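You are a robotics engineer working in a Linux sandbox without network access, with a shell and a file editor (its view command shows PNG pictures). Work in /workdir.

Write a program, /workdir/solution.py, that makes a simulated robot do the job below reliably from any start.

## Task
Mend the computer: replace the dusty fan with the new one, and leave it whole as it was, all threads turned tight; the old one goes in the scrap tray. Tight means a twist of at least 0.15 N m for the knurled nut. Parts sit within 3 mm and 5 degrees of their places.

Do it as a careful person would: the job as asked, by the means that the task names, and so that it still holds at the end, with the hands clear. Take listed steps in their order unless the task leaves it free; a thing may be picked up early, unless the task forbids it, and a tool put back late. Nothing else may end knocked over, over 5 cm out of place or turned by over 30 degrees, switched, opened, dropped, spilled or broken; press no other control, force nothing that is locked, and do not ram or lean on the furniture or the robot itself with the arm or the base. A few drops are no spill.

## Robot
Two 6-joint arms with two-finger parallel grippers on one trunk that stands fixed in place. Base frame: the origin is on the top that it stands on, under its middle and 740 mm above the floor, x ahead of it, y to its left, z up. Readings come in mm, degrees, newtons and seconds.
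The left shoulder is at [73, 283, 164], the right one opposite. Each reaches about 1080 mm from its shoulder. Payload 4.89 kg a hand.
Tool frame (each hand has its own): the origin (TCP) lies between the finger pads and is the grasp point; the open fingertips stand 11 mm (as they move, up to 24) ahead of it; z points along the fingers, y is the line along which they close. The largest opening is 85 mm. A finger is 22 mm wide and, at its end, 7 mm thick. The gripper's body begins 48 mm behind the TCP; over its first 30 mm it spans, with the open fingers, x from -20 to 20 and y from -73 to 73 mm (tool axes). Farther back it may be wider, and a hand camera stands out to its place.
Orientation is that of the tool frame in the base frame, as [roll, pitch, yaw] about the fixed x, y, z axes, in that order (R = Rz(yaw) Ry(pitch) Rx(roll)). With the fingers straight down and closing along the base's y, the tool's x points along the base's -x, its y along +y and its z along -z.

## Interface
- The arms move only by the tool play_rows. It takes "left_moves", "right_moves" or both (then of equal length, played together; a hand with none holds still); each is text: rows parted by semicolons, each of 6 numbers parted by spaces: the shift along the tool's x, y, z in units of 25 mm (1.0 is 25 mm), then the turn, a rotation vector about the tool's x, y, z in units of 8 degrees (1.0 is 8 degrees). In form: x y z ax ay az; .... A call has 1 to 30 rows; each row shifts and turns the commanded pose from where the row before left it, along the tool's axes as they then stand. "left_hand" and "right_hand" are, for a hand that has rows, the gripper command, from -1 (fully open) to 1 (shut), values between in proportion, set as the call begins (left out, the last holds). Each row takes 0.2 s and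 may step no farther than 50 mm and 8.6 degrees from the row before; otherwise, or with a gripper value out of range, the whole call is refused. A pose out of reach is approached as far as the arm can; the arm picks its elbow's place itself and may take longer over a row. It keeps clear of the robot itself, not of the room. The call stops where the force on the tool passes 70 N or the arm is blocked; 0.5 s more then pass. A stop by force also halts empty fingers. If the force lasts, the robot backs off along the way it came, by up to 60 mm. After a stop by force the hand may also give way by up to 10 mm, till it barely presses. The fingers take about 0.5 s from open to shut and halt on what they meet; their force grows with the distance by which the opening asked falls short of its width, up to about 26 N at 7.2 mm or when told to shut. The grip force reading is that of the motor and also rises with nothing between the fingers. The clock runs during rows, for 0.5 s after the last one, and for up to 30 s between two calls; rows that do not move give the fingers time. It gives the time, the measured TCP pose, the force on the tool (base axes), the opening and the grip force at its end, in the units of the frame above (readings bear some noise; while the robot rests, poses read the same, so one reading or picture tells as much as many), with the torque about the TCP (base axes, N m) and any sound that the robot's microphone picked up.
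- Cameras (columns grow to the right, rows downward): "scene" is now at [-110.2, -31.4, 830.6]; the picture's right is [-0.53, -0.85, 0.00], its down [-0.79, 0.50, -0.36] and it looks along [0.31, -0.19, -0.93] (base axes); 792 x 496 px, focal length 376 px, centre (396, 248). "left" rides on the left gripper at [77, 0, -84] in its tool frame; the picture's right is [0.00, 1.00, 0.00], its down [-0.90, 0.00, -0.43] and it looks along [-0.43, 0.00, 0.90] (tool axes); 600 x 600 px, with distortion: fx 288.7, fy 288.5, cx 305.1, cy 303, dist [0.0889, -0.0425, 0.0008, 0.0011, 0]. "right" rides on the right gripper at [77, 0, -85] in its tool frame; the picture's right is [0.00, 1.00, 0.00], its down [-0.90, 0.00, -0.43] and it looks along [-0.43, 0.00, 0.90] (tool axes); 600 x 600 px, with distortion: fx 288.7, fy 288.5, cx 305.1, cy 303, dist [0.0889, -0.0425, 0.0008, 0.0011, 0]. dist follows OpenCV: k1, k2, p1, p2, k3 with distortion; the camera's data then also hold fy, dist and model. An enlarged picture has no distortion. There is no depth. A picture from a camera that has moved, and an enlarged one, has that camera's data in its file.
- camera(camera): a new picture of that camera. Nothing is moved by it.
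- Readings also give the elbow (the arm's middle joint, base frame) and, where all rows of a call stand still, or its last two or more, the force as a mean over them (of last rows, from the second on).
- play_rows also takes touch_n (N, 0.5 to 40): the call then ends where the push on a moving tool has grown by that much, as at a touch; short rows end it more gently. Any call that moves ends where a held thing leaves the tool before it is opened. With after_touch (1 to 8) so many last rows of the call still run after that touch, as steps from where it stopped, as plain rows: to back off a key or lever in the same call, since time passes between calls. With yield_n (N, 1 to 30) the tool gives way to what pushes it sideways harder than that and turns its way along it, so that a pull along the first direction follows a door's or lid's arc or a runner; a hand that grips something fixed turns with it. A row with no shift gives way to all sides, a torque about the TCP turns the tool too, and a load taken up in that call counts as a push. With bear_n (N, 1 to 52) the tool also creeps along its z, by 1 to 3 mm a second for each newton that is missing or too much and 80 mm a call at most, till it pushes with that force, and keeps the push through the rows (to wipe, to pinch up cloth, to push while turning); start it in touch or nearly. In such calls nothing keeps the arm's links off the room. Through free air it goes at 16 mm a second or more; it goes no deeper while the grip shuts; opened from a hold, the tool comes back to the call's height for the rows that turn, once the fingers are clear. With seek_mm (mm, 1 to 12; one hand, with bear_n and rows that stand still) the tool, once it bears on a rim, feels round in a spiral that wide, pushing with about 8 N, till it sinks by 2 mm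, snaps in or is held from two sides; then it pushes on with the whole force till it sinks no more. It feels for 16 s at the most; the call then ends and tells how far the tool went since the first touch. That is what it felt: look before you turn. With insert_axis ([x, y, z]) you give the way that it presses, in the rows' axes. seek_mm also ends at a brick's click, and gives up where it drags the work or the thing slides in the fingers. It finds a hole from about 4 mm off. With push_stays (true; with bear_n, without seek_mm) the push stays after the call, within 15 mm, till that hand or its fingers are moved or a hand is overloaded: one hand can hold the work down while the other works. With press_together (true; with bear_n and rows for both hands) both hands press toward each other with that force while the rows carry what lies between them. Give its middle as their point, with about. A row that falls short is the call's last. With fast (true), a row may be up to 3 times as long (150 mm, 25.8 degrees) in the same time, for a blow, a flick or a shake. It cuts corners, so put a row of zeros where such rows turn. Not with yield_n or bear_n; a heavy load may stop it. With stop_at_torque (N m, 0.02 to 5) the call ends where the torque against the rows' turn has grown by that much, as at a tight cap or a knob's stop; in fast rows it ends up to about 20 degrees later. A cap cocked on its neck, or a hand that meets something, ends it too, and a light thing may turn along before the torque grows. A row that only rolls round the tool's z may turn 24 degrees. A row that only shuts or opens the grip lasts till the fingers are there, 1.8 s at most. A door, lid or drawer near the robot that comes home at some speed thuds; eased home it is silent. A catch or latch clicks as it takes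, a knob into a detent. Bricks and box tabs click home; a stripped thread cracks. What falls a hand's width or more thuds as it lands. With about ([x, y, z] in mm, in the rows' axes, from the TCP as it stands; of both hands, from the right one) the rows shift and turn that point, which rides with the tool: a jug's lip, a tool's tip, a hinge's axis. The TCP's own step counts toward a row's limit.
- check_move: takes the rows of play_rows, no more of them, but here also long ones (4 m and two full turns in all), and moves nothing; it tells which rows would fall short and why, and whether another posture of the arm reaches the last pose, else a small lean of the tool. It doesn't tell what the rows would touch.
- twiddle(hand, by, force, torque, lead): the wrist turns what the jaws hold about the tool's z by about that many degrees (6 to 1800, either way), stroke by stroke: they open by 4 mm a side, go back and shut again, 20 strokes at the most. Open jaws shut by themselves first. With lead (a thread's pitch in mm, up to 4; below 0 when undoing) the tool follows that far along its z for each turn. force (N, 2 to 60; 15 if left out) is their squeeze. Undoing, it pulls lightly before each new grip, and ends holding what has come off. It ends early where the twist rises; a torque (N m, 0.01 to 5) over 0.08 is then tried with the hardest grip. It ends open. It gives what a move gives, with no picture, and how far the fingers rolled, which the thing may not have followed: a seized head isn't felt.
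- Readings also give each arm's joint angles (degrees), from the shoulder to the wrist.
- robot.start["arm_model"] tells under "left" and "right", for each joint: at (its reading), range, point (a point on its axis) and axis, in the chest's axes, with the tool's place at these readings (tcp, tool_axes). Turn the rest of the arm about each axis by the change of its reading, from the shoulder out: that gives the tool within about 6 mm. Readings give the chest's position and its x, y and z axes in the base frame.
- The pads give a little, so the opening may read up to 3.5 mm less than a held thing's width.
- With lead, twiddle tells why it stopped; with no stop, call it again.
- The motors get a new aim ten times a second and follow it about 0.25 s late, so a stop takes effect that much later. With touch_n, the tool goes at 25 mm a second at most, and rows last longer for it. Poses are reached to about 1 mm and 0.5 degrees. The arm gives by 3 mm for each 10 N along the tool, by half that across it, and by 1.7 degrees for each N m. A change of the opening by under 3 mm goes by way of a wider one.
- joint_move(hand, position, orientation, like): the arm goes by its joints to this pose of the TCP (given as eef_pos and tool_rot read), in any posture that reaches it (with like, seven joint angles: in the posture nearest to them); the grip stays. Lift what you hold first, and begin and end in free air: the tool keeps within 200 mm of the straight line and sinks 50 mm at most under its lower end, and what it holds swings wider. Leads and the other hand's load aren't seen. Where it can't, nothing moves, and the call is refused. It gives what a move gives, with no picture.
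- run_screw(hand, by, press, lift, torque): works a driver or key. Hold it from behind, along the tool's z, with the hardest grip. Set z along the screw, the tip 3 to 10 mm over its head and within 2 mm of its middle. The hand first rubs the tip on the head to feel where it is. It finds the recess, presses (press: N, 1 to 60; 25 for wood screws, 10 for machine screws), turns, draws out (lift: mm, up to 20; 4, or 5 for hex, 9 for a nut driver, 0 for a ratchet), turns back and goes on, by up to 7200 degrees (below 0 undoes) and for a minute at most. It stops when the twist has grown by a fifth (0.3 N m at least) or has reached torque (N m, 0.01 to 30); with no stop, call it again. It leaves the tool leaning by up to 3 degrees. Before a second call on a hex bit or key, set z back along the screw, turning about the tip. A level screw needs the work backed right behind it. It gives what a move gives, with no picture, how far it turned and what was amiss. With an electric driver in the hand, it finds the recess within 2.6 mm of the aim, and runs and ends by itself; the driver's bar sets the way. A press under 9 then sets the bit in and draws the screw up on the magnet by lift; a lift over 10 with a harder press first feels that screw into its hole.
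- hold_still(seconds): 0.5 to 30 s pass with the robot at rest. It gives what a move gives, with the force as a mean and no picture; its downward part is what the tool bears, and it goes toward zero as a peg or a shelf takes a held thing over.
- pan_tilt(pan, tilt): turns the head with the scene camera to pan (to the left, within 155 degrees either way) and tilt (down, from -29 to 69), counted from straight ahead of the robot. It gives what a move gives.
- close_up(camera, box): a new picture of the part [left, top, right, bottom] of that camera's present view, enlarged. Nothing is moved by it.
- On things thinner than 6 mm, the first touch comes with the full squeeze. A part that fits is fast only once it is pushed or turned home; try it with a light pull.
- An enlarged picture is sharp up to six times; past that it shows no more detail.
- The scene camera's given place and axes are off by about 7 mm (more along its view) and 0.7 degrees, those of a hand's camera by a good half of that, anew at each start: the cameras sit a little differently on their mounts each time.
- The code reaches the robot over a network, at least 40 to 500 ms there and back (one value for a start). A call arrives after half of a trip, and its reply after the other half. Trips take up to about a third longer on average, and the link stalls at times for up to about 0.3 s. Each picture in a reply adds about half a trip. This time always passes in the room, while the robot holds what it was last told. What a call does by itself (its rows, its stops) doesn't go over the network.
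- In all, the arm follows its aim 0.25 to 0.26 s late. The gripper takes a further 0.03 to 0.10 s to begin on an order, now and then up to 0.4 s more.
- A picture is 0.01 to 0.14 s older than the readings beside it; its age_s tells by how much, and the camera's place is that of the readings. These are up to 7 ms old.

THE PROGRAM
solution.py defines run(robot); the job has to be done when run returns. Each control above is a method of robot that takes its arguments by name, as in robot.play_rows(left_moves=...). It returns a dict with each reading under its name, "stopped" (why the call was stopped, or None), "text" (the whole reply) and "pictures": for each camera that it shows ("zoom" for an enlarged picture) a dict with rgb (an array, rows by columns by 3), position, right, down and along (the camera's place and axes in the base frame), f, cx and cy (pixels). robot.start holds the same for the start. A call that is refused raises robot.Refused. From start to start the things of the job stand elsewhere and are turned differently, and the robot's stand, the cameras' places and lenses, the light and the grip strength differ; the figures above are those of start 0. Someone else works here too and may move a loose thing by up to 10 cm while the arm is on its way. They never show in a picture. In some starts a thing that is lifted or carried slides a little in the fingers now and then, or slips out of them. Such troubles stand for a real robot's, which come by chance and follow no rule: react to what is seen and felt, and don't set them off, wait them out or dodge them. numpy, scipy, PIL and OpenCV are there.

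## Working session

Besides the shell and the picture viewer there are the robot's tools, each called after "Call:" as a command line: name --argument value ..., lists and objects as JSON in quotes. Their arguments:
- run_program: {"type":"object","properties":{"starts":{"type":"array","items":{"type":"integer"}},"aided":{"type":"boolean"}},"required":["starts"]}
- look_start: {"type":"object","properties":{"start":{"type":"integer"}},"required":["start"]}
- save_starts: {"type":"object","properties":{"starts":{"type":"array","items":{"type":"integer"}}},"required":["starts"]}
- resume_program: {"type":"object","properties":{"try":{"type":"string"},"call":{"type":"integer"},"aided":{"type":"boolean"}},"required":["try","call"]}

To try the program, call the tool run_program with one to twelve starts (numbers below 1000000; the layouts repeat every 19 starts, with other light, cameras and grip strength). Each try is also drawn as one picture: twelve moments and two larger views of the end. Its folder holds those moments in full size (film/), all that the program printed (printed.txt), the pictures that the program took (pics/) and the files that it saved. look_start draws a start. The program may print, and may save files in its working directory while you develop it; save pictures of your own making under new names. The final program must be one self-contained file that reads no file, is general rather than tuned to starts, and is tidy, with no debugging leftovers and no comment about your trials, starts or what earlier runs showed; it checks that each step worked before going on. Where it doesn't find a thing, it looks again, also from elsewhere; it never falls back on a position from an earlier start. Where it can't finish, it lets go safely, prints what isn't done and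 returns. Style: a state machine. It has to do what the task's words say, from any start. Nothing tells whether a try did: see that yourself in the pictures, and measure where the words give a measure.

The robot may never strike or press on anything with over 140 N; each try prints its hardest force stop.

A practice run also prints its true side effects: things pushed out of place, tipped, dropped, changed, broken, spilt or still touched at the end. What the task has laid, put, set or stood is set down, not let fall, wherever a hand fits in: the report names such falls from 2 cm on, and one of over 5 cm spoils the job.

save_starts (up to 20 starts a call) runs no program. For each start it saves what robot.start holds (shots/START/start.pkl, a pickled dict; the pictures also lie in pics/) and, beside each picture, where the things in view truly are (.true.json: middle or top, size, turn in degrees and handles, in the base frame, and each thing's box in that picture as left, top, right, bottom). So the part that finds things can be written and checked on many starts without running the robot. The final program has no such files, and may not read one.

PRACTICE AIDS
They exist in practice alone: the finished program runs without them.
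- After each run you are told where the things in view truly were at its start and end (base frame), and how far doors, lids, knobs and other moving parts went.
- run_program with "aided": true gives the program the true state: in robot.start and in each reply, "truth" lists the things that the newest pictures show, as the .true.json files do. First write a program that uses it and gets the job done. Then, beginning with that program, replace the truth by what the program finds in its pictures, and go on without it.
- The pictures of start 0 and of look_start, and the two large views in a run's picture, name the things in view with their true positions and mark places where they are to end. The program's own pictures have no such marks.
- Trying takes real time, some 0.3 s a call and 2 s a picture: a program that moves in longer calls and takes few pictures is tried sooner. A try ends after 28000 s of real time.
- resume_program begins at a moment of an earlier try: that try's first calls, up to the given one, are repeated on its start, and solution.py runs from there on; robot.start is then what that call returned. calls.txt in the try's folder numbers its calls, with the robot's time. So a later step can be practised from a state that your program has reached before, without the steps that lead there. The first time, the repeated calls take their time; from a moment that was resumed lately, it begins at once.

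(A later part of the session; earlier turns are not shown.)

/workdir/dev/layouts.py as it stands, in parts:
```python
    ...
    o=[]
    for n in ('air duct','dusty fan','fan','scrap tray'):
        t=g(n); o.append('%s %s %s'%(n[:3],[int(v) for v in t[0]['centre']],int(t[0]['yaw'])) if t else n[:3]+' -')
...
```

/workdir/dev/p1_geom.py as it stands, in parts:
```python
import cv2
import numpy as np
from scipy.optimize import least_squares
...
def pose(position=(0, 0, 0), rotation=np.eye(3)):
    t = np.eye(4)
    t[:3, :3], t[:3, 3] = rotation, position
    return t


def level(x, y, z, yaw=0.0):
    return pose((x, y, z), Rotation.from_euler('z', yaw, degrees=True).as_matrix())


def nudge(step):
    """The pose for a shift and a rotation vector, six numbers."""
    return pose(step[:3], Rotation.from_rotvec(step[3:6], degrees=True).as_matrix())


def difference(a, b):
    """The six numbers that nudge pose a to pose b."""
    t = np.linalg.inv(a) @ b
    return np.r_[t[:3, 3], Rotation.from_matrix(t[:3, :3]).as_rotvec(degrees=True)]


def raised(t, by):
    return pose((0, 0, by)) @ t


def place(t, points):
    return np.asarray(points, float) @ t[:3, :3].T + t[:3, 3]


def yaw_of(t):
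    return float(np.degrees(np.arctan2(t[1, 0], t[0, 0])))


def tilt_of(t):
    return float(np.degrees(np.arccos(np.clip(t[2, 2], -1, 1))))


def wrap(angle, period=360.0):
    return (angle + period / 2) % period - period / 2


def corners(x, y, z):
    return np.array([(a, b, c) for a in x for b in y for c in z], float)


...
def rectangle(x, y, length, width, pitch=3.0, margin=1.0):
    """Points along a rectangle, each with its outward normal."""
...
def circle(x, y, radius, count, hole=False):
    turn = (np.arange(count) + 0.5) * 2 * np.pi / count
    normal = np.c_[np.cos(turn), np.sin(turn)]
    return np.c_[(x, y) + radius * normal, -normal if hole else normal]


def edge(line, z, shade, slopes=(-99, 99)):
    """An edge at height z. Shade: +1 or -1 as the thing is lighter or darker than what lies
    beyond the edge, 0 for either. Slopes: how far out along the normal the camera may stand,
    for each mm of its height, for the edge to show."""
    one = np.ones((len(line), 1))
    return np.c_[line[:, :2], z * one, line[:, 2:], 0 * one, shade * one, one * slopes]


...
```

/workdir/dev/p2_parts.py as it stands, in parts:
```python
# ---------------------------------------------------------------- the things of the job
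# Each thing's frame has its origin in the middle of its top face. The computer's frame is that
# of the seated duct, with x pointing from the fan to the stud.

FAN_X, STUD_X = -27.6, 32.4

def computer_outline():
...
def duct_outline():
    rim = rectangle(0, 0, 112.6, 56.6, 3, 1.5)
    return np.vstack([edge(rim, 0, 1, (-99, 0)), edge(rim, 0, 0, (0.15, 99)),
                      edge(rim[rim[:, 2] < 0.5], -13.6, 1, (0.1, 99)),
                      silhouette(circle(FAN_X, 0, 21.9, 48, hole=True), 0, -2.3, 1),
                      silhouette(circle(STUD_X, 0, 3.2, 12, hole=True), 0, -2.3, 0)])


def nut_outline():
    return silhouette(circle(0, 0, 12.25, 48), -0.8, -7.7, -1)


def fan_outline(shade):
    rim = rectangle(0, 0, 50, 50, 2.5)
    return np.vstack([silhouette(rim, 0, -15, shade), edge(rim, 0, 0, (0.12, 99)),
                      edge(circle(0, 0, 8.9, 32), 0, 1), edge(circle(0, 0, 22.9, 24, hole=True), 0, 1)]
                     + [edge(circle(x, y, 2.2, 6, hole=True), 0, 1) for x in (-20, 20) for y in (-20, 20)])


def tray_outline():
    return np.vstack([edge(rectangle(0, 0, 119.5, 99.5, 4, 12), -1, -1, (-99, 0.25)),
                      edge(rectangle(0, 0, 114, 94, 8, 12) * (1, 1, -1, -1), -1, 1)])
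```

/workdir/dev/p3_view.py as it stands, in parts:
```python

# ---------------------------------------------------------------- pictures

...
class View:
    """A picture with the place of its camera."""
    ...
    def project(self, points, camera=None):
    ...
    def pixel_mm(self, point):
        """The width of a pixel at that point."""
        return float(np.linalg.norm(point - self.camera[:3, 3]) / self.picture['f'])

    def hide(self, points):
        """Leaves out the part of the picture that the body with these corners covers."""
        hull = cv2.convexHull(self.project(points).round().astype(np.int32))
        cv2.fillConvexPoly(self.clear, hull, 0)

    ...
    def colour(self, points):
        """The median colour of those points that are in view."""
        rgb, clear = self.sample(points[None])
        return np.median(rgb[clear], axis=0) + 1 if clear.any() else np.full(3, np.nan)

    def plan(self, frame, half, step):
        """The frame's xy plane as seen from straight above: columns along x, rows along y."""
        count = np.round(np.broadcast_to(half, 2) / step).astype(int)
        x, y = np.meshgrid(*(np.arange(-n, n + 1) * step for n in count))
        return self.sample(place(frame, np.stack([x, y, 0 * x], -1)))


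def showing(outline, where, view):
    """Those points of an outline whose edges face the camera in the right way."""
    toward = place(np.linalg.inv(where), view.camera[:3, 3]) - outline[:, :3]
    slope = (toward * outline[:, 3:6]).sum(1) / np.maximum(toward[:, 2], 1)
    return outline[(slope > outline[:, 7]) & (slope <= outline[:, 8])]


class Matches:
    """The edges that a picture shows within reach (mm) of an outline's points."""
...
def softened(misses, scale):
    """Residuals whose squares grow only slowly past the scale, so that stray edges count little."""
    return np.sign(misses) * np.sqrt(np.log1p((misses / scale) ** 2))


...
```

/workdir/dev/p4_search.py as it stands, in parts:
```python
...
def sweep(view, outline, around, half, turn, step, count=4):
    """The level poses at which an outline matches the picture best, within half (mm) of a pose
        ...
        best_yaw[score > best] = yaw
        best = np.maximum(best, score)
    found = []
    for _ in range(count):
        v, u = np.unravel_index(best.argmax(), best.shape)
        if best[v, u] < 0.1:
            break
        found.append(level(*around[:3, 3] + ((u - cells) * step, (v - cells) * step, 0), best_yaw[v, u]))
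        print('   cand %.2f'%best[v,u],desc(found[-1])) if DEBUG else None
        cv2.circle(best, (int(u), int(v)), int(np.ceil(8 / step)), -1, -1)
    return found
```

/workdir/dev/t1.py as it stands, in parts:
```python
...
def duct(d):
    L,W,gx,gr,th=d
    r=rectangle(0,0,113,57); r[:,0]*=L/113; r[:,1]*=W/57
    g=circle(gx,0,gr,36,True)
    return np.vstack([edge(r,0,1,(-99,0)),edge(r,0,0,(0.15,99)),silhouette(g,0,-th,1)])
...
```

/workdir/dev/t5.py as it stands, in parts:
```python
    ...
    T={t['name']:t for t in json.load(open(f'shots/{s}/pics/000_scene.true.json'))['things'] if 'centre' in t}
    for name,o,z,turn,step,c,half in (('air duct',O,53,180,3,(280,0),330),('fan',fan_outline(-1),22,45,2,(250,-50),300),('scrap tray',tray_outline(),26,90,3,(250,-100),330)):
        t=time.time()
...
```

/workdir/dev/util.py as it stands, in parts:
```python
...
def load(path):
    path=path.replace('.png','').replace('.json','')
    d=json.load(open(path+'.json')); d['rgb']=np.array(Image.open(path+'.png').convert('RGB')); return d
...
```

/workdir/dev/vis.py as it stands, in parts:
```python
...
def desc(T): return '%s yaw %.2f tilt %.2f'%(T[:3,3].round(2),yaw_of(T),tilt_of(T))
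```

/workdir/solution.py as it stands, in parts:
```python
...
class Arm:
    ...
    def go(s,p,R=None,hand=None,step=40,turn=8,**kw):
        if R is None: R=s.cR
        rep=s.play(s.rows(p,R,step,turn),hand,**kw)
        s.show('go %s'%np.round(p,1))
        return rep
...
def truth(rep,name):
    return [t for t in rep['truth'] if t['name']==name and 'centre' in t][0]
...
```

View /tmp/m1.png

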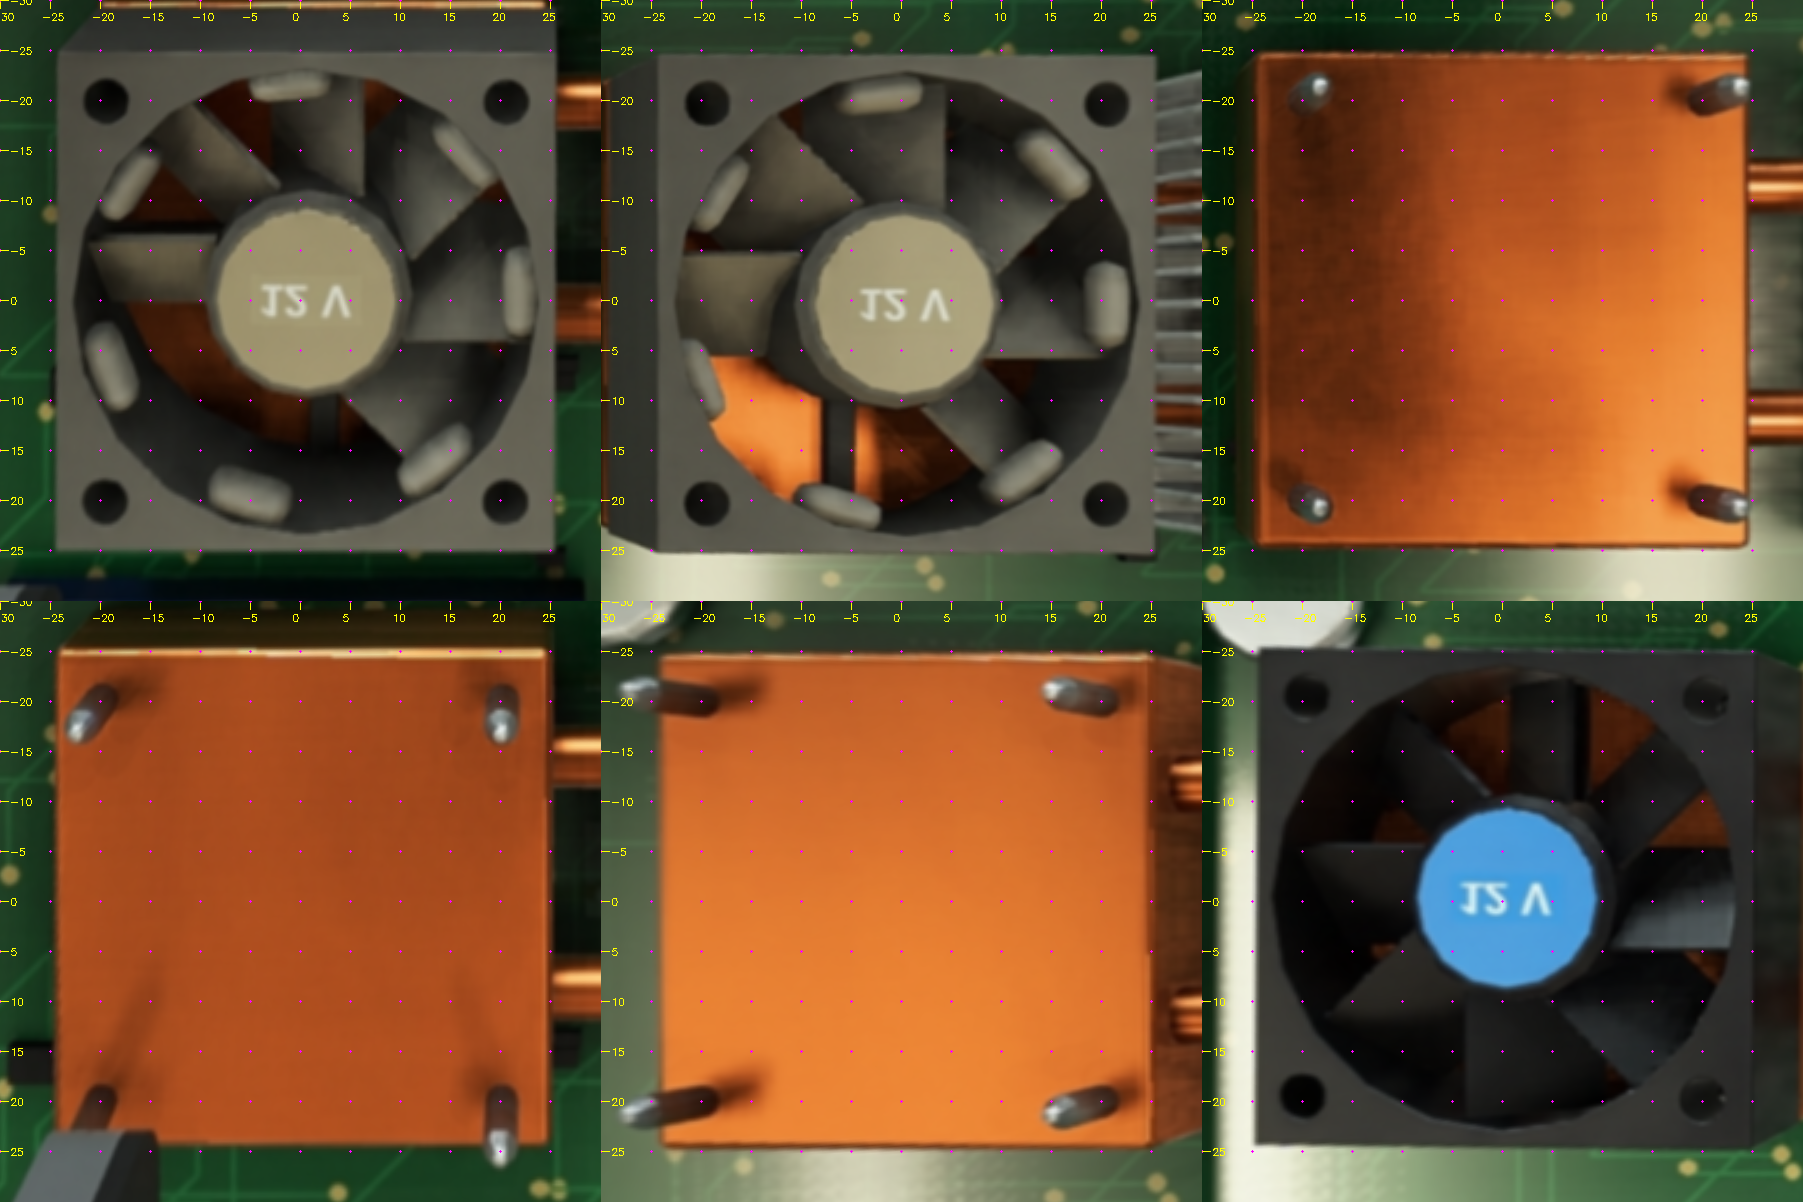

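```bash
cd /workdir && python3 - <<'E'
import re
s=open('dev/p1_geom.py').read()
s=s.replace("import cv2\n",'''"""Replaces the computer's dusty fan with the new one.

The right arm is swung out of the way and the left one does the job: nut off, duct off, old fan
into the tray, new fan on its pins, duct on, nut on and tight. Things are found by fitting their
outlines to pictures, and every step is checked by sight or touch before the next begins.
"""
from dataclasses import dataclass
from enum import Enum
from typing import Callable

import cv2
''',1)
s=s.replace('''def wrap(''','''def apart(a, b):
    """The level distance between two poses."""
    return float(np.hypot(*(a[:2, 3] - b[:2, 3])))


def wrap(''',1)
s+='''

def shifted(outline, by):
    return outline + np.r_[by, np.zeros(6)]
'''
open('dev/p1_geom.py','w').write(s)
s=open('dev/p2_parts.py').read()
s=s.replace("-27.6, 32.4","-27.55, 32.4").replace("48), -0.8, -7.7, -1)","48), -1, -7.9, -1)")
s+='''

def lightness(view, where, points):
    return view.colour(place(where, points)).mean()


def ring(radius, z=0.0):
    return edge(circle(0, 0, radius, 24), z, 0)[:, :3]


def looks_like_duct(view, where):
    top = view.colour(place(where, corners((2, 10, 50), (-22, -12, 12, 22), (0,))))
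    return top.min() > 0.7 * top.max() and top.mean() > 1.15 * lightness(view, where, ring(17) + (FAN_X, 0, 0))


def looks_like_nut(view, where):
    top = view.colour(place(where, ring(8)))
    return top.mean() < 95 and top.max() - top.min() < 30


def has_blue_label(view, where):
    red, _, blue = view.colour(place(where, ring(6)))
    return blue > 1.3 * red and blue > 1.5 * lightness(view, where, ring(16))


def has_dusty_label(view, where):
    red, _, blue = view.colour(place(where, ring(6)))
    return red > 0.95 * blue and red > 1.25 * lightness(view, where, ring(14))


def looks_like_tray(view, where):
    red, green, blue = view.colour(place(where, edge(rectangle(0, 0, 112, 92, 6, 12), -2, 0)[:, :3]))
    return red > 1.35 * max(green, blue)


def looks_like_computer(view, where):
    red, green, _ = view.colour(place(where, corners(range(-60, 70, 8), (-44, -38, 36, 42), (-32,))))
    return green > 1.05 * red


@dataclass(eq=False)
class Thing:
    name: str
    outline: np.ndarray
    looks_right: Callable
    size: tuple                 # length, width and height
    period: float               # the turn after which its outline repeats; 0 for a round thing
    middle: tuple = (0, 0, 0)   # of the top of its box, in its frame
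    grip_height: float = 0      # of the TCP over its top
    open_gap: float = 0         # of the fingers as they come down round it
    seat: np.ndarray = None     # its pose in the computer's frame
    entry: float = 0            # how far over its seat it can first touch
    seated: bool = False
    where: np.ndarray = None    # its pose when last seen

    def box(self, where, margin=0.0):
        length, width, height = self.size
        return place(where, self.middle + corners(np.array((-1, 1)) * (length / 2 + margin),
                                                  np.array((-1, 1)) * (width / 2 + margin), (-height, 0)))

    def distance(self, points):
        """The level distance of points from its box; below 0 inside."""
        beyond = np.abs(place(np.linalg.inv(self.where), points) - self.middle)[..., :2] - np.divide(self.size[:2], 2)
        return np.linalg.norm(np.maximum(beyond, 0), axis=-1) + np.minimum(beyond.max(-1), 0)
'''
open('dev/p2_parts.py','w').write(s)
s=open('dev/p4_search.py').read()
s=s.replace("        print('   cand %.2f'%best[v,u],desc(found[-1])) if DEBUG else None\n","")
s+='''

# How far a guess may be off: along and about a thing's x, y and z.
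STANDING = (4, 4, 0.3, 0.03, 0.03, 4)
LYING = (4, 4, 4, 0.03, 0.03, 4)
HELD = (3, 0.3, 2, 0.2, 3, 0.7)
FREE = (6, 6, 6, 3, 3, 4)
LEAST_SHARE = 0.55


def track(view, thing, guess, spread, reaches=(3.0, 1.5, 0.8)):
    """The pose of a thing that lies close to a guess, or None if it isn't there."""
    where, share, in_view = fit(view, thing.outline, guess, spread, reaches)
    enough = in_view > 0.25 * len(showing(thing.outline, where, view))
    return where if share > LEAST_SHARE and enough and thing.looks_right(view, where) else None


def detect(view, thing, around, half, spread, turn=180.0):
    """The pose of a thing that lies within half (mm) of a pose, or None if it isn't there."""
    step = float(np.clip(thing.size[0] / 50, 1.2, 2.5) * np.clip(half / 200, 1, 1.3))
    step = max(step, 0.8 * view.pixel_mm(around[:3, 3]))
    for guess in sweep(view, thing.outline, around, half, min(turn, thing.period / 2), step):
        where = track(view, thing, guess, spread, (2 * step + 1, 3.0, 1.5, 0.8))
        if where is not None:
            return where
    return None


LABEL_STROKES = ([(-4.3, 0.9), (-3.4, 1.4), (-3.4, -1.4)], [(-4.3, -1.4), (-2.6, -1.4)],
                 [(-2.0, 0.8), (-1.6, 1.35), (-0.8, 1.35), (-0.4, 0.7), (-2.0, -1.4), (-0.3, -1.4)],
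                 [(1.9, 1.5), (3.1, -1.5), (4.3, 1.5)])


def read_label(view, where):
    """A fan's pose, turned by the quarter turns that make its '12 V' read along its x."""
    drawn = np.zeros((101, 101), np.uint8)
    cv2.polylines(drawn, [np.round(np.array(line) * 10 + 50).astype(np.int32) for line in LABEL_STROKES],
                  False, 255, 5)
    drawn = cv2.GaussianBlur(drawn.astype(np.float32), (0, 0), 2.5)

    def likeness(candidate):
        seen = view.plan(candidate, 5.6, 0.1)[0].min(2)
        return cv2.matchTemplate(seen, drawn, cv2.TM_CCOEFF_NORMED).max()

    return max((where @ level(0, 0, 0, turn) for turn in (0, 90, 180, 270)), key=likeness)


def solve_mount(sightings, where):
    """From edges of one thing in several pictures: the error of the camera's place, and the thing's pose."""
    doubt = np.array((4, 4, 4, 0.5, 0.5, 0.5, 30, 30, 8, 0.2, 0.2, 10))

    def residuals(x, scale):
        thing, correction = where @ nudge(x[6:]), nudge(x[:6])
        misses = np.concatenate([m.misses(thing, m.view.given @ correction) for m in sightings])
        return np.r_[softened(misses, scale) * max(scale, 1), x / doubt]

    x = np.zeros(12)
    for scale in (4, 0.3):
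        x = least_squares(residuals, x, args=(scale,), method='lm').x
    return nudge(x[:6]), where @ nudge(x[6:])
'''
open('dev/p4_search.py','w').write(s)
E
cat > dev/p5_arm.py <<'E'


# ---------------------------------------------------------------- the arms

class Setback(Exception):
    """A step hasn't worked; its state may be begun again."""


DOWNWARD = pose(rotation=np.diag([1.0, -1.0, -1.0]))
STILL = [0.0] * 6
WRIST_OFFSET = 134.0    # of the TCP from the plane in which the arm folds
WRIST_RANGE = 168.0


def hand_at(x, y, z, yaw, pitch=0.0):
    return level(x, y, z, yaw) @ DOWNWARD @ nudge((0, 0, 0, 0, pitch, 0))


def fingertips(gap):
    """How far the fingertips stand ahead of the TCP."""
    return float(np.interp(gap, (25, 50, 57, 65, 85), (24, 21, 19.8, 17.8, 11)))


class Arm:
    def __init__(self, robot, side):
        self.robot, self.side = robot, side
        self.base = np.array(robot.start['arm_model'][side]['point'][0][:2])
        self.load = None
        self.read(robot.start)
        self.aim = self.pose

    def read(self, reply):
        turn = Rotation.from_euler('xyz', reply[self.side + '_tool_rot'], degrees=True)
        self.pose = pose(reply[self.side + '_eef_pos'], turn.as_matrix())
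        self.gap = reply[self.side + '_finger_gap']

    def heading(self, tool):
        """The way the arm points with its hand straight down at that place."""
        x, y = tool[:2, 3] - self.base
        aside = np.arcsin(min(1.0, WRIST_OFFSET / np.hypot(x, y)))
        return float(np.degrees(np.arctan2(y, x) + (aside if self.side == 'left' else -aside)))

    def yaw_for(self, tool, wrist):
        """The hand's yaw at that place with the last joint at that angle."""
        return wrist + 180 + self.heading(tool)

    def wrist(self, tool):
        upright = tool @ DOWNWARD
        yaw = np.degrees(np.arctan2(upright[1, 0] - upright[0, 1], upright[0, 0] + upright[1, 1]))
        return wrap(yaw - self.yaw_for(tool, 0))

    def between(self, start, goal, pace, turn=8.0):
        """Poses in steps to the goal, turning the way round that keeps the last joint in its range."""
        ends = []
        for tool in (start, goal):
            yaw = self.yaw_for(tool, self.wrist(tool))
            ends.append(np.r_[tool[:3, 3], yaw, difference(hand_at(*tool[:3, 3], yaw), tool)[3:]])
        change = ends[1] - ends[0]
        count = int(np.ceil(max(np.linalg.norm(change[:3]) / pace, np.linalg.norm(change[3:]) / turn, 1)))
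        steps = (ends[0] + change * k / count for k in range(1, count + 1))
        return [hand_at(*step[:4]) @ nudge((0, 0, 0, *step[4:])) for step in steps]

    def rows(self, poses):
        return [difference(a, b) / (25, 25, 25, 8, 8, 8) for a, b in zip([self.aim] + poses, poses)]

    def moves(self, rows):
        return {self.side + '_moves': '; '.join(' '.join(f'{value:.5f}' for value in row) for row in rows)}

    def reaches(self, *goals):
        poses = [self.aim]
        for goal in goals:
            poses += self.between(poses[-1], goal, 150, 45)
        if abs(self.wrist(goals[-1])) > WRIST_RANGE or len(poses) > 30:
            return False
        return 'fall short' not in self.robot.check_move(**self.moves(self.rows(poses[1:])))['text']

    def follow(self, poses, gap=None, **options):
        """Plays poses as rows. False if the touch, twist or seating asked for has ended them early."""
        if gap is not None:
            options[self.side + '_hand'] = float(np.clip(1 - 2 * gap / 85, -1, 1))
        for first in range(0, len(poses), 30):
            part = poses[first:first + 30]
            reply = self.robot.play_rows(**self.moves(self.rows(part)), **options)
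            self.read(reply)
            why, short = reply['stopped'] or '', 'out of reach' in reply['text']
            self.aim = self.pose if why or short or 'bear_n' in options else part[-1]
            if self.load and ('left the tool' in why or self.gap < self.load.size[1] - 7):
                name, self.load.where = self.load.name, self.pose @ self.held
                self.load = None
                raise Setback(f'the {name} has slipped out of the fingers')
            if short:
                raise Setback('a pose is out of reach')
            if why and 'asked' not in why and 'seek_mm' not in options:
                raise Setback(why)
            if why:
                return False
        return True

    def move(self, goal, pace=35.0, gap=None, **options):
        poses = self.between(self.aim, goal, pace)
        return self.follow(poses + poses[-1:], gap, **options)

    def settle(self, goal):
        """Takes up the millimetre or so by which a pose is missed."""
        for _ in range(6):
            error = difference(self.pose, goal)
            error[3:] *= np.abs(error[3:]) > 0.6
            if np.hypot(*error[:2]) < 0.55 and abs(error[2]) < 1 and not error[3:].any():
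                return
            self.move(self.aim @ nudge(error * (1 if np.linalg.norm(error) > 3 else 0.6)), 6)

    def feel(self, rise, touch=5.0, pace=2.0):
        """Goes straight up or down till two touches in a row stop it; gives the distance not gone."""
        goal, height = raised(self.aim, rise), self.pose[2, 3] + rise
        for _ in range(4):
            before = self.pose[2, 3]
            if self.follow(self.between(self.aim, goal, pace), touch_n=touch) or abs(self.pose[2, 3] - before) < 1:
                break
        return float((height - self.pose[2, 3]) * np.sign(rise))

    def seek(self):
        """Feels round for the hole that the load has missed, and pushes it in."""
        self.follow([self.aim] * 3, bear_n=8, seek_mm=4, insert_axis=(-self.aim[2, :3]).round(4).tolist())

    def roll(self, angle, pace=23.5, **options):
        """Turns about the fingers' axis, clockwise from above for angles over 0."""
        count = max(1, int(np.ceil(abs(angle) / pace)))
        return self.follow([self.aim @ level(0, 0, 0, angle * k / count) for k in range(1, count + 1)], **options)

    def grip(self, gap):
        self.follow([self.aim] * 3, gap)

    def release(self, gap):
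        self.load = None
        self.grip(gap)
E
cat > dev/p6_job.py <<'E'


# ---------------------------------------------------------------- the job

class State(Enum):
    SURVEY = 'find the computer, the new fan and the tray'
    CALIBRATE = 'measure the computer and the hand camera'
    UNSCREW = 'unscrew the nut'
    STOW_NUT = 'put the nut aside'
    STOW_DUCT = 'put the duct aside'
    SCRAP_FAN = 'put the dusty fan in the scrap tray'
    FIT_FAN = 'fit the new fan'
    FIT_DUCT = 'fit the duct'
    FIT_NUT = 'set the nut on its stud'
    RUN_NUT = 'run the nut down'
    TIGHTEN = 'tighten the nut'
    INSPECT = 'look the work over'
    DONE = 'done'


TRIES = 8                   # of one state
DUCT_HEIGHT = 53.0          # of the seated duct's top over the table
THREAD = 5.0                # the length over which the nut is threaded
STROKE = 300.0              # degrees of the last joint in one turn of the hand
TIGHT = 0.25                # N m at which tightening ends
LOOKOUT = hand_at(400, 420, 400, 180)
WORK_AREA = (280, -20)
HEAD_AIMS = ((-10, 69), (-45, 66), (25, 66))
# Where the hand stands to measure the computer: x, y, z and yaw in its frame, and the hand's pitch.
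MEASURING_POSES = ((0, 30, 175, 270, 0), (-30, 18, 105, 0, 15), (0, 18, 78, 270, -15),
                   (25, 30, 80, 180, 0), (-10, 0, 80, 115, 0))


class Job:
    def __init__(self, robot):
        self.robot = robot
        self.arm, self.spare = Arm(robot, 'left'), Arm(robot, 'right')
        self.lens = View(robot.start['pictures']['left'])
        self.mount = np.linalg.inv(self.arm.pose) @ self.lens.given
        self.correction = np.eye(4)
        self.bare = None
        self.tries = 0

        fan = dict(size=(50, 50, 15), period=90, grip_height=9, open_gap=66, seat=pose((FAN_X, 0, -3)), entry=10)
        self.computer = Thing('computer', computer_outline(), looks_like_computer, (180, 150, 23), 360,
                              middle=(2.4, 17.9, -19.6))
        self.tray = Thing('scrap tray', tray_outline(), looks_like_tray, (120, 100, 26), 180)
        self.nut = Thing('nut', nut_outline(), looks_like_nut, (25, 25, 14), 0, grip_height=14, open_gap=42,
                         seat=pose((STUD_X, 0, 14)), entry=11, seated=True)
        self.duct = Thing('duct', duct_outline(), looks_like_duct, (113, 57, 14), 360, grip_height=8.5,
                          open_gap=72, seat=pose(), entry=14, seated=True)
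        self.old_fan = Thing('dusty fan', fan_outline(0), has_dusty_label, seated=True, **fan)
        self.new_fan = Thing('new fan', fan_outline(-1), has_blue_label, **fan)
        self.things = (self.computer, self.tray, self.nut, self.duct, self.old_fan, self.new_fan)

    # ------------------------------------------------------------ seeing

    @property
    def table(self):
        return 0.0 if self.computer.where is None else self.computer.where[2, 3] - DUCT_HEIGHT

    def look(self, points=None):
        """A picture from the hand: enlarged round these points, else whole; the fingers left out."""
        if points is None:
            picture = self.robot.camera(camera='left')['pictures']['left']
        else:
            at = np.clip(self.lens.project(points, self.arm.pose @ self.mount @ self.correction), 0, 600)
            half = float(np.clip(np.ptp(at, axis=0).max() / 2 + 8, 60, 230))
            middle = np.clip((at.min(0) + at.max(0)) / 2, half, 600 - half)
            box = np.r_[middle - half, middle + half].round().astype(int).tolist()
            picture = self.robot.close_up(camera='left', box=box)['pictures']['zoom']
        view = View(picture, self.correction)
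        view.tool = view.given @ np.linalg.inv(self.mount)
        inner, tip = self.arm.gap / 2, fingertips(self.arm.gap)
        for side in (-1, 1):
            root = corners((-12, 12), (side * inner, side * (inner + 20)), (tip - 38,))
            finger = corners((-11.5, 11.5), (side * (inner - 0.5), side * (inner + 9)), (tip + 0.5,))
            knuckle = corners((-20, 20), (side * 5, side * 75), (-50,))
            view.hide(place(view.tool, np.r_[root, finger]))
            view.hide(place(view.tool, np.r_[root, knuckle]))
        view.hide(place(view.tool, corners((-22, 22), (-60, 60), (-48, -70))))
        return view

    def overview(self, pan, tilt):
        self.robot.pan_tilt(pan=pan, tilt=tilt)
        return View(self.robot.camera(camera='scene')['pictures']['scene'])

    def sight(self, view, thing, around, half):
        """Notes where the thing is if the picture shows it within half (mm) of a pose."""
        spread = STANDING if thing is self.computer else LYING
        where = track(view, thing, around, spread) if half < 50 else None
        if where is None:
            where = detect(view, thing, level(*around[:3, 3], yaw_of(around)), half, spread)
        if where is not None:
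            thing.where = where
        return where is not None

    def on_table(self, thing, x, y):
        """The pose of a thing that stands there, taking it to be half way between table and board."""
        height = DUCT_HEIGHT if thing is self.computer else thing.size[2] + 5
        return level(x, y, self.table + height)

    def hover(self, where, height, yaws=()):
        """Takes the hand to a place from which its camera sees that pose."""
        x, y, z = where[:3, 3]
        for back in (0, 30):
            for yaw in (*yaws, yaw_of(self.arm.aim), 180, 90, 45, 135, 225, 270):
                goal = hand_at(x, y, z + height + back, yaw) @ pose((back, 0, 0))
                if self.arm.reaches(*self.way(goal, pace=150)):
                    return self.travel(goal)
        raise Setback('no place to look from is in reach')

    def seen_close(self, thing):
        self.hover(thing.where, 50 + thing.size[0] / 4)
        view = self.look(thing.box(thing.where, 35))
        if not self.sight(view, thing, thing.where, 35):
            return False
        if thing is self.new_fan:
            thing.where = read_label(view, thing.where)
        return True

    def find(self, thing):
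        """Measures a thing from close by, looking wider and from elsewhere if it isn't where it was."""
        last = thing.where
        if last is not None:
            if self.seen_close(thing):
                return
            self.hover(last, 150)
            around = self.on_table(thing, *last[:2, 3])
            if self.sight(self.look(), thing, around, 140) and self.seen_close(thing):
                return
        for aim in HEAD_AIMS:
            self.withdraw()
            if self.sight(self.overview(*aim), thing, self.on_table(thing, *WORK_AREA), 360) \
                    and self.seen_close(thing):
                return
        for x, y in ((220, 130), (220, -80), (230, -270), (420, -220), (420, 0)):
            around = self.on_table(thing, x, y)
            self.hover(around, 220)
            if self.sight(self.look(), thing, around, 170) and self.seen_close(thing):
                return
        thing.where = last
        raise Setback(f'the {thing.name} is nowhere to be seen')

    def see_with_load(self, target):
        """Measures, in one picture, how the load sits in the fingers and where its target stands."""
        arm, part = self.arm, self.arm.load
        view = self.look(np.r_[target.box(target.where), part.box(arm.pose @ arm.held, 8)])
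        where = track(view, part, view.tool @ arm.held, HELD, (5.0, 3.0, 1.5, 0.8))
        if where is None:
            raise Setback(f'the {part.name} sits askew in the fingers')
        arm.held = np.linalg.inv(view.tool) @ where
        view.hide(part.box(where, 1))
        if not self.sight(view, target, target.where, 35):
            view = self.look()
            view.hide(part.box(where, 1))
            if not self.sight(view, target, target.where, 130):
                raise Setback(f'the {target.name} is not where it was')

    def map_table(self, view):
        """Notes, for places on the table, how far it is from there to anything else."""
        step, half = 4, (300, 440)
        rgb, clear = view.plan(level(*WORK_AREA, 0), half, step)
        light = rgb.mean(2) + 1
        tint = rgb / light[..., None]
        grey = clear & (np.ptp(tint, axis=2) < 0.3) & (light > 0.5 * np.percentile(light[clear], 90))
        bare = grey & (np.abs(tint - np.median(tint[grey], axis=0)).max(2) < 0.08)
        room = cv2.distanceTransform(np.pad(bare, 1).astype(np.uint8), cv2.DIST_L2, 5)[1:-1, 1:-1] * step
        y, x = np.indices(room.shape) * step
        self.bare = np.c_[(x - half[0] + WORK_AREA[0]).ravel(), (y - half[1] + WORK_AREA[1]).ravel(),
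                          np.zeros(room.size), room.ravel()]

    # ------------------------------------------------------------ moving about

    def lowest(self, tool):
        """The lowest height at which the TCP may pass there, with its load if it has one."""
        arm = self.arm
        under = fingertips(0) + 12
        if arm.load:
            under = max(fingertips(arm.gap), -arm.load.box(pose(rotation=arm.aim[:3, :3]) @ arm.held)[:, 2].min())
        to_case = self.computer.distance(tool[:3, 3])
        inside = np.abs(place(np.linalg.inv(self.computer.where), tool[:3, 3])[:2]) - (57, 29)
        to_duct = np.linalg.norm(np.maximum(inside, 0))
        return self.table + under + max(33, 42 - max(0, to_case - 70), 72 - max(0, to_duct - 70))

    def way(self, goal, pace):
        """Poses to the goal, or to the lowest safe place over it. A load is kept as low as is safe."""
        def lifted(tool, exactly=False):
            by = self.lowest(tool) - tool[2, 3]
            return raised(tool, by if exactly or by > 0 else 0)

        arm, start = self.arm, lifted(self.arm.aim)
        across = arm.between(start, lifted(goal), pace, 8 if pace < 50 else 45)
        if arm.load:
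            start = lifted(start, exactly=True)
        return arm.between(arm.aim, start, pace / 2) + [lifted(tool, bool(arm.load)) for tool in across]

    def travel(self, goal, gap=None):
        poses = self.way(goal, 15 if self.arm.load else 30)
        self.arm.follow(poses + poses[-1:], gap)

    def withdraw(self):
        """Takes the hand straight up and out of the scene camera's way."""
        if apart(self.arm.aim, LOOKOUT) > 5:
            self.arm.move(raised(self.arm.aim, max(0, LOOKOUT[2, 3] - self.arm.aim[2, 3])), 45)
            self.arm.move(LOOKOUT, 45, gap=85)

    def come_over(self, where):
        """Brings the hand, at its present height, over a pose."""
        self.arm.move(hand_at(*where[:2, 3], self.arm.aim[2, 3], 180), 45)

    def park_spare_arm(self):
        """Draws the right arm in and swings it round behind its base."""
        arm = self.spare
        heading = arm.heading(arm.pose)
        if abs(heading + 135) > 5:
            pivot = level(*arm.base, 0, heading)
            arm.move(pose(place(pivot, (380, WRIST_OFFSET, 600)), arm.aim[:3, :3]), 45)
            tucked = np.linalg.inv(pivot) @ arm.aim
            angles = np.linspace(heading, -135, int(abs(heading + 135) / 6.5) + 2)[1:]
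            arm.follow([level(*arm.base, 0, angle) @ tucked for angle in angles])

    # ------------------------------------------------------------ picking up and setting down

    def finger_room(self, part, tool):
        """How far the open fingers stay from the other things with the hand at that pose."""
        inner = part.open_gap / 2
        prints = place(tool, corners((-11, 0, 11), (-inner - 14, -inner, inner, inner + 14), (0,)))
        rooms = [thing.distance(prints).min() for thing in self.things
                 if thing is not part and thing.where is not None and not thing.seated
                 and thing.distance(part.where[:3, 3]) > 0]
        return min(rooms, default=np.inf)

    def choose_grasp(self, part, turns):
        """The best of these turns of the hand, from the part's x, to take it by."""
        def tool_at(turn):
            return part.where @ level(0, 0, part.grip_height, turn) @ DOWNWARD

        def demerit(turn):
            tool = tool_at(turn)
            swing = abs(self.arm.wrist(tool) - self.arm.wrist(self.arm.aim))
            return -min(self.finger_room(part, tool), 3), part is self.new_fan and turn % 180 > 0, swing

        ranked = sorted(turns, key=demerit)
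        skip = self.blocked % len(ranked)
        for turn in ranked[skip:] + ranked[:skip]:
            if self.arm.reaches(*self.way(tool_at(turn), pace=150), tool_at(turn)):
                return turn
        raise Setback(f'the {part.name} is out of reach')

    def pick(self, part, turns):
        """Takes a part by one of these turns of the hand. False if the hold is too poor for fitting."""
        arm = self.arm
        if part.seated:
            self.find(self.computer)
            part.where = self.computer.where @ part.seat
        else:
            self.find(part)
        turn = self.choose_grasp(part, turns)
        grasp = level(0, 0, part.grip_height, turn) @ DOWNWARD
        self.travel(part.where @ grasp, gap=part.open_gap)

        def look_again():
            expected = part.where
            if not self.sight(self.look(part.box(expected, 20)), part, expected, 20) \
                    or apart(expected, part.where) > 6 or abs(wrap(yaw_of(expected) - yaw_of(part.where))) > 10:
                raise Setback(f'the {part.name} has moved')

        depth = fingertips(part.open_gap) - part.grip_height + 5
        if arm.feel(raised(part.where @ grasp, depth)[2, 3] - arm.pose[2, 3], 6, 5) > 3:
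            raise Setback(f'something is in the way over the {part.name}')
        look_again()
        arm.settle(raised(part.where @ grasp, depth))
        short = arm.feel((part.where @ grasp)[2, 3] - arm.pose[2, 3], 6)
        look_again()
        if short > 2.5:
            self.blocked += 1
            if short > 7 or self.blocked < 2:
                raise Setback(f'the fingers find no room beside the {part.name}')
        arm.settle(raised(part.where @ grasp, short + 1 if short > 2.5 else 0))
        arm.grip(0)
        if abs(arm.gap - part.size[1]) > 3.5:
            raise Setback(f'the fingers have missed the {part.name}')
        self.take_hold(part, turn)
        return short <= 2.5

    def take_hold(self, part, turn):
        """Notes the part as held, squared up by the fingers, and lifts it off what it stands on."""
        arm = self.arm
        x, _, z = place(np.linalg.inv(arm.pose), part.where[:3, 3])
        arm.load, arm.held = part, pose((x, 0, z)) @ DOWNWARD @ level(0, 0, 0, -turn)
        self.blocked = 0
        if part.seated and arm.feel(part.entry + 3, 12, 3) > 4:
            arm.release(part.open_gap)
            raise Setback(f'the {part.name} sticks')
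        part.seated = False

    def set_down(self, goal):
        """Lowers the load till it stands at about that pose, and lets go."""
        arm, part = self.arm, self.arm.load
        to_go = goal[2, 3] - (arm.pose @ arm.held)[2, 3]
        if arm.feel(to_go + 8, 6, 4) > 3 or not 1 < arm.feel(-16, 4) < 15:
            raise Setback(f'the {part.name} meets no support where it should')
        part.where = arm.pose @ arm.held
        arm.release(part.open_gap)

    def free_spot(self, part):
        """A pose on the bare table near the computer, on the side away from the working arm."""
        spots, room = self.bare[:, :3], self.bare[:, 3]
        for thing in self.things:
            if thing is not part and thing.where is not None and not thing.seated:
                room = np.minimum(room, thing.distance(spots) - 25)
        offset = spots[:, :2] - self.computer.where[:2, 3]
        lacking = np.maximum(0, 50 + part.size[0] / 4 - room)
        cost = np.hypot(*offset.T) + 20 * lacking + 5 * np.maximum(0, offset[:, 1]) + 5 * np.maximum(0, -offset[:, 0])
        x, y, _ = spots[cost.argmin()]
        return level(x, y, self.table + part.size[2], yaw_of(self.computer.where))

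    def put_aside(self):
        arm, part = self.arm, self.arm.load
        goal = self.free_spot(part)
        for turn in (0, 180) if part.period else (yaw_of(arm.aim @ arm.held) - yaw_of(goal), 270):
            tool = goal @ level(0, 0, 0, turn) @ np.linalg.inv(arm.held)
            if arm.reaches(*self.way(tool, pace=150), tool):
                self.travel(tool)
                self.set_down(goal)
                self.travel(arm.aim)
                if not self.sight(self.look(part.box(part.where, 20)), part, part.where, 20):
                    raise Setback(f'the {part.name} is not where it was put')
                return
        raise Setback(f'no free place for the {part.name} is in reach')

    def fetch(self, part, turns):
        """Takes a part by a hold that is fit for seating it, moving it to a free place first if need be."""
        for _ in range(2):
            if self.pick(part, turns) and (not part.period or abs(self.arm.held[1, 1]) > 0.9):
                return
            self.put_aside()
        raise Setback(f'the {part.name} gives no good hold')

    def insert(self, part, rest=0.0, spin=0.0):
        """Takes the load to its seat and lowers it till it rests at that height over the seat."""
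        arm = self.arm

        def tool_at(height):
            return raised(self.computer.where @ part.seat @ level(0, 0, 0, spin), height) @ np.linalg.inv(arm.held)

        def over_seat():
            return (arm.pose @ arm.held)[2, 3] - (self.computer.where @ part.seat)[2, 3]

        for _ in range(4):
            self.travel(tool_at(0))
            self.see_with_load(self.computer)
            if apart(arm.pose, tool_at(0)) > 4:
                continue
            arm.settle(tool_at(over_seat()))
            if arm.feel(part.entry + 4 - over_seat(), 6, 4) > 3:
                continue
            self.see_with_load(self.computer)
            if apart(arm.pose, tool_at(0)) > 4:
                continue
            arm.settle(tool_at(part.entry + 3))
            arm.feel(rest - 2.5 - over_seat(), 6)
            if over_seat() > rest + 2:
                arm.seek()
            if over_seat() < rest + 2:
                part.where = arm.pose @ arm.held
                return arm.release(part.open_gap)
            arm.feel(part.entry + 4 - over_seat(), 12, 3)
        raise Setback(f"the {part.name} won't go into its seat")

    def check_seated(self, part):
        """Looks whether a part sits in its seat."""
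        view = self.look(self.computer.box(self.computer.where))
        if not self.sight(view, self.computer, self.computer.where, 35):
            raise Setback('the computer is not where it was')
        seat = self.computer.where @ part.seat
        where = track(view, part, seat, FREE if part.period else LYING, (5.0, 3.0, 1.5, 0.8))
        error = np.full(6, np.inf) if where is None else difference(seat, where)
        part.seated = np.linalg.norm(error[:3]) < 2.3 and np.linalg.norm(error[3:]) < 3.5
        part.where = seat if where is None else where
        if not part.seated:
            raise Setback(f'the {part.name} is not in its seat')

    def place_in_tray(self):
        """The fan's pose in the tray that leaves most room round it and the fingers, and is in reach."""
        arm, tray = self.arm, self.tray
        reach = 31 + 13
        outer = np.r_[self.old_fan.box(arm.held), corners((-11, 11), (-reach, reach), (0,))]
        options = []
        for x, y in corners((0, -9, 9, -18, 18), (0, -7, 7, -14, 14), (0,))[:, :2]:
            for turn in range(0, 360, 15):
                goal = tray.where @ level(x, y, 4 + 15 - tray.size[2], turn)
                tool = goal @ np.linalg.inv(arm.held)
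                room = -tray.distance(place(tool, outer)).max() - 4
                swing = abs(arm.wrist(tool) - arm.wrist(arm.aim))
                if room > 2:
                    options.append((0.02 * swing + 0.1 * np.hypot(x, y) - min(room, 12), goal, tool))
        for _, goal, tool in sorted(options, key=lambda option: option[0]):
            if arm.reaches(*self.way(tool, pace=150), tool):
                return goal
        raise Setback('the tray is out of reach')

    # ------------------------------------------------------------ the nut

    def nut_rise(self):
        """How far the nut stands over its seat."""
        view = self.look(self.computer.box(self.computer.where))
        if not self.sight(view, self.computer, self.computer.where, 35):
            raise Setback('the computer is not where it was')
        seat = self.computer.where @ self.nut.seat
        where = track(view, self.nut, raised(seat, 2.5), (0.05, 0.05, 4, 0.03, 0.03, 0.03))
        if where is None:
            return None
        self.nut.where = where
        return where[2, 3] - seat[2, 3]

    def straddle_nut(self, wrist):
        """Brings the open fingers round the nut on its stud, with the last joint at that angle.
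        Gives the nut's height over its seat, or None if it isn't on the stud."""
        arm, nut = self.arm, self.nut

        def tool_at(rise):
            top = raised(self.computer.where @ nut.seat, rise)
            return hand_at(*top[:2, 3], top[2, 3] + nut.grip_height, arm.yaw_for(top, wrist))

        if apart(arm.pose, tool_at(0)) < 5 and arm.pose[2, 3] < tool_at(10)[2, 3]:
            arm.grip(nut.open_gap)
            arm.roll(arm.wrist(arm.aim) - wrist)
        else:
            self.find(self.computer)
            self.travel(tool_at(0), gap=nut.open_gap)
        for _ in range(3):
            rise = self.nut_rise()
            if rise is None:
                return None
            height = arm.pose[2, 3] - tool_at(rise)[2, 3]
            if apart(arm.pose, tool_at(0)) > 5:
                break
            arm.settle(tool_at(rise + (height if height > 3 else 0)))
            if height <= 3:
                return rise
            arm.feel(-height, 6, 3)
        raise Setback("the fingers don't get round the nut")

    def grip_nut(self, gap=0):
        self.arm.grip(gap)
        if abs(self.arm.gap - self.nut.size[1]) > 3.5:
            raise Setback('the fingers have missed the nut')

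    # ------------------------------------------------------------ states: each gives the next one

    def survey(self):
        self.park_spare_arm()
        self.withdraw()
        whole = Thing('computer', np.vstack([self.computer.outline, self.duct.outline]), looks_like_computer,
                      self.computer.size, 360)
        for aim in HEAD_AIMS:
            view = self.overview(*aim)
            self.computer.where = detect(view, whole, level(*WORK_AREA, DUCT_HEIGHT), 360, STANDING)
            if self.computer.where is not None:
                self.map_table(view)
                for thing in (self.new_fan, self.tray):
                    self.sight(view, thing, self.on_table(thing, *WORK_AREA), 360)
                return State.CALIBRATE
        raise Setback('the computer is nowhere to be seen')

    def calibrate(self):
        outline = np.vstack([self.computer.outline, self.duct.outline,
                             shifted(self.nut.outline, self.nut.seat[:3, 3])])
        whole = Thing('computer', outline, looks_like_computer, self.computer.size, 360, self.computer.middle)
        where, sightings = self.computer.where, []
        self.withdraw()
        self.come_over(where)
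        for stand in MEASURING_POSES:
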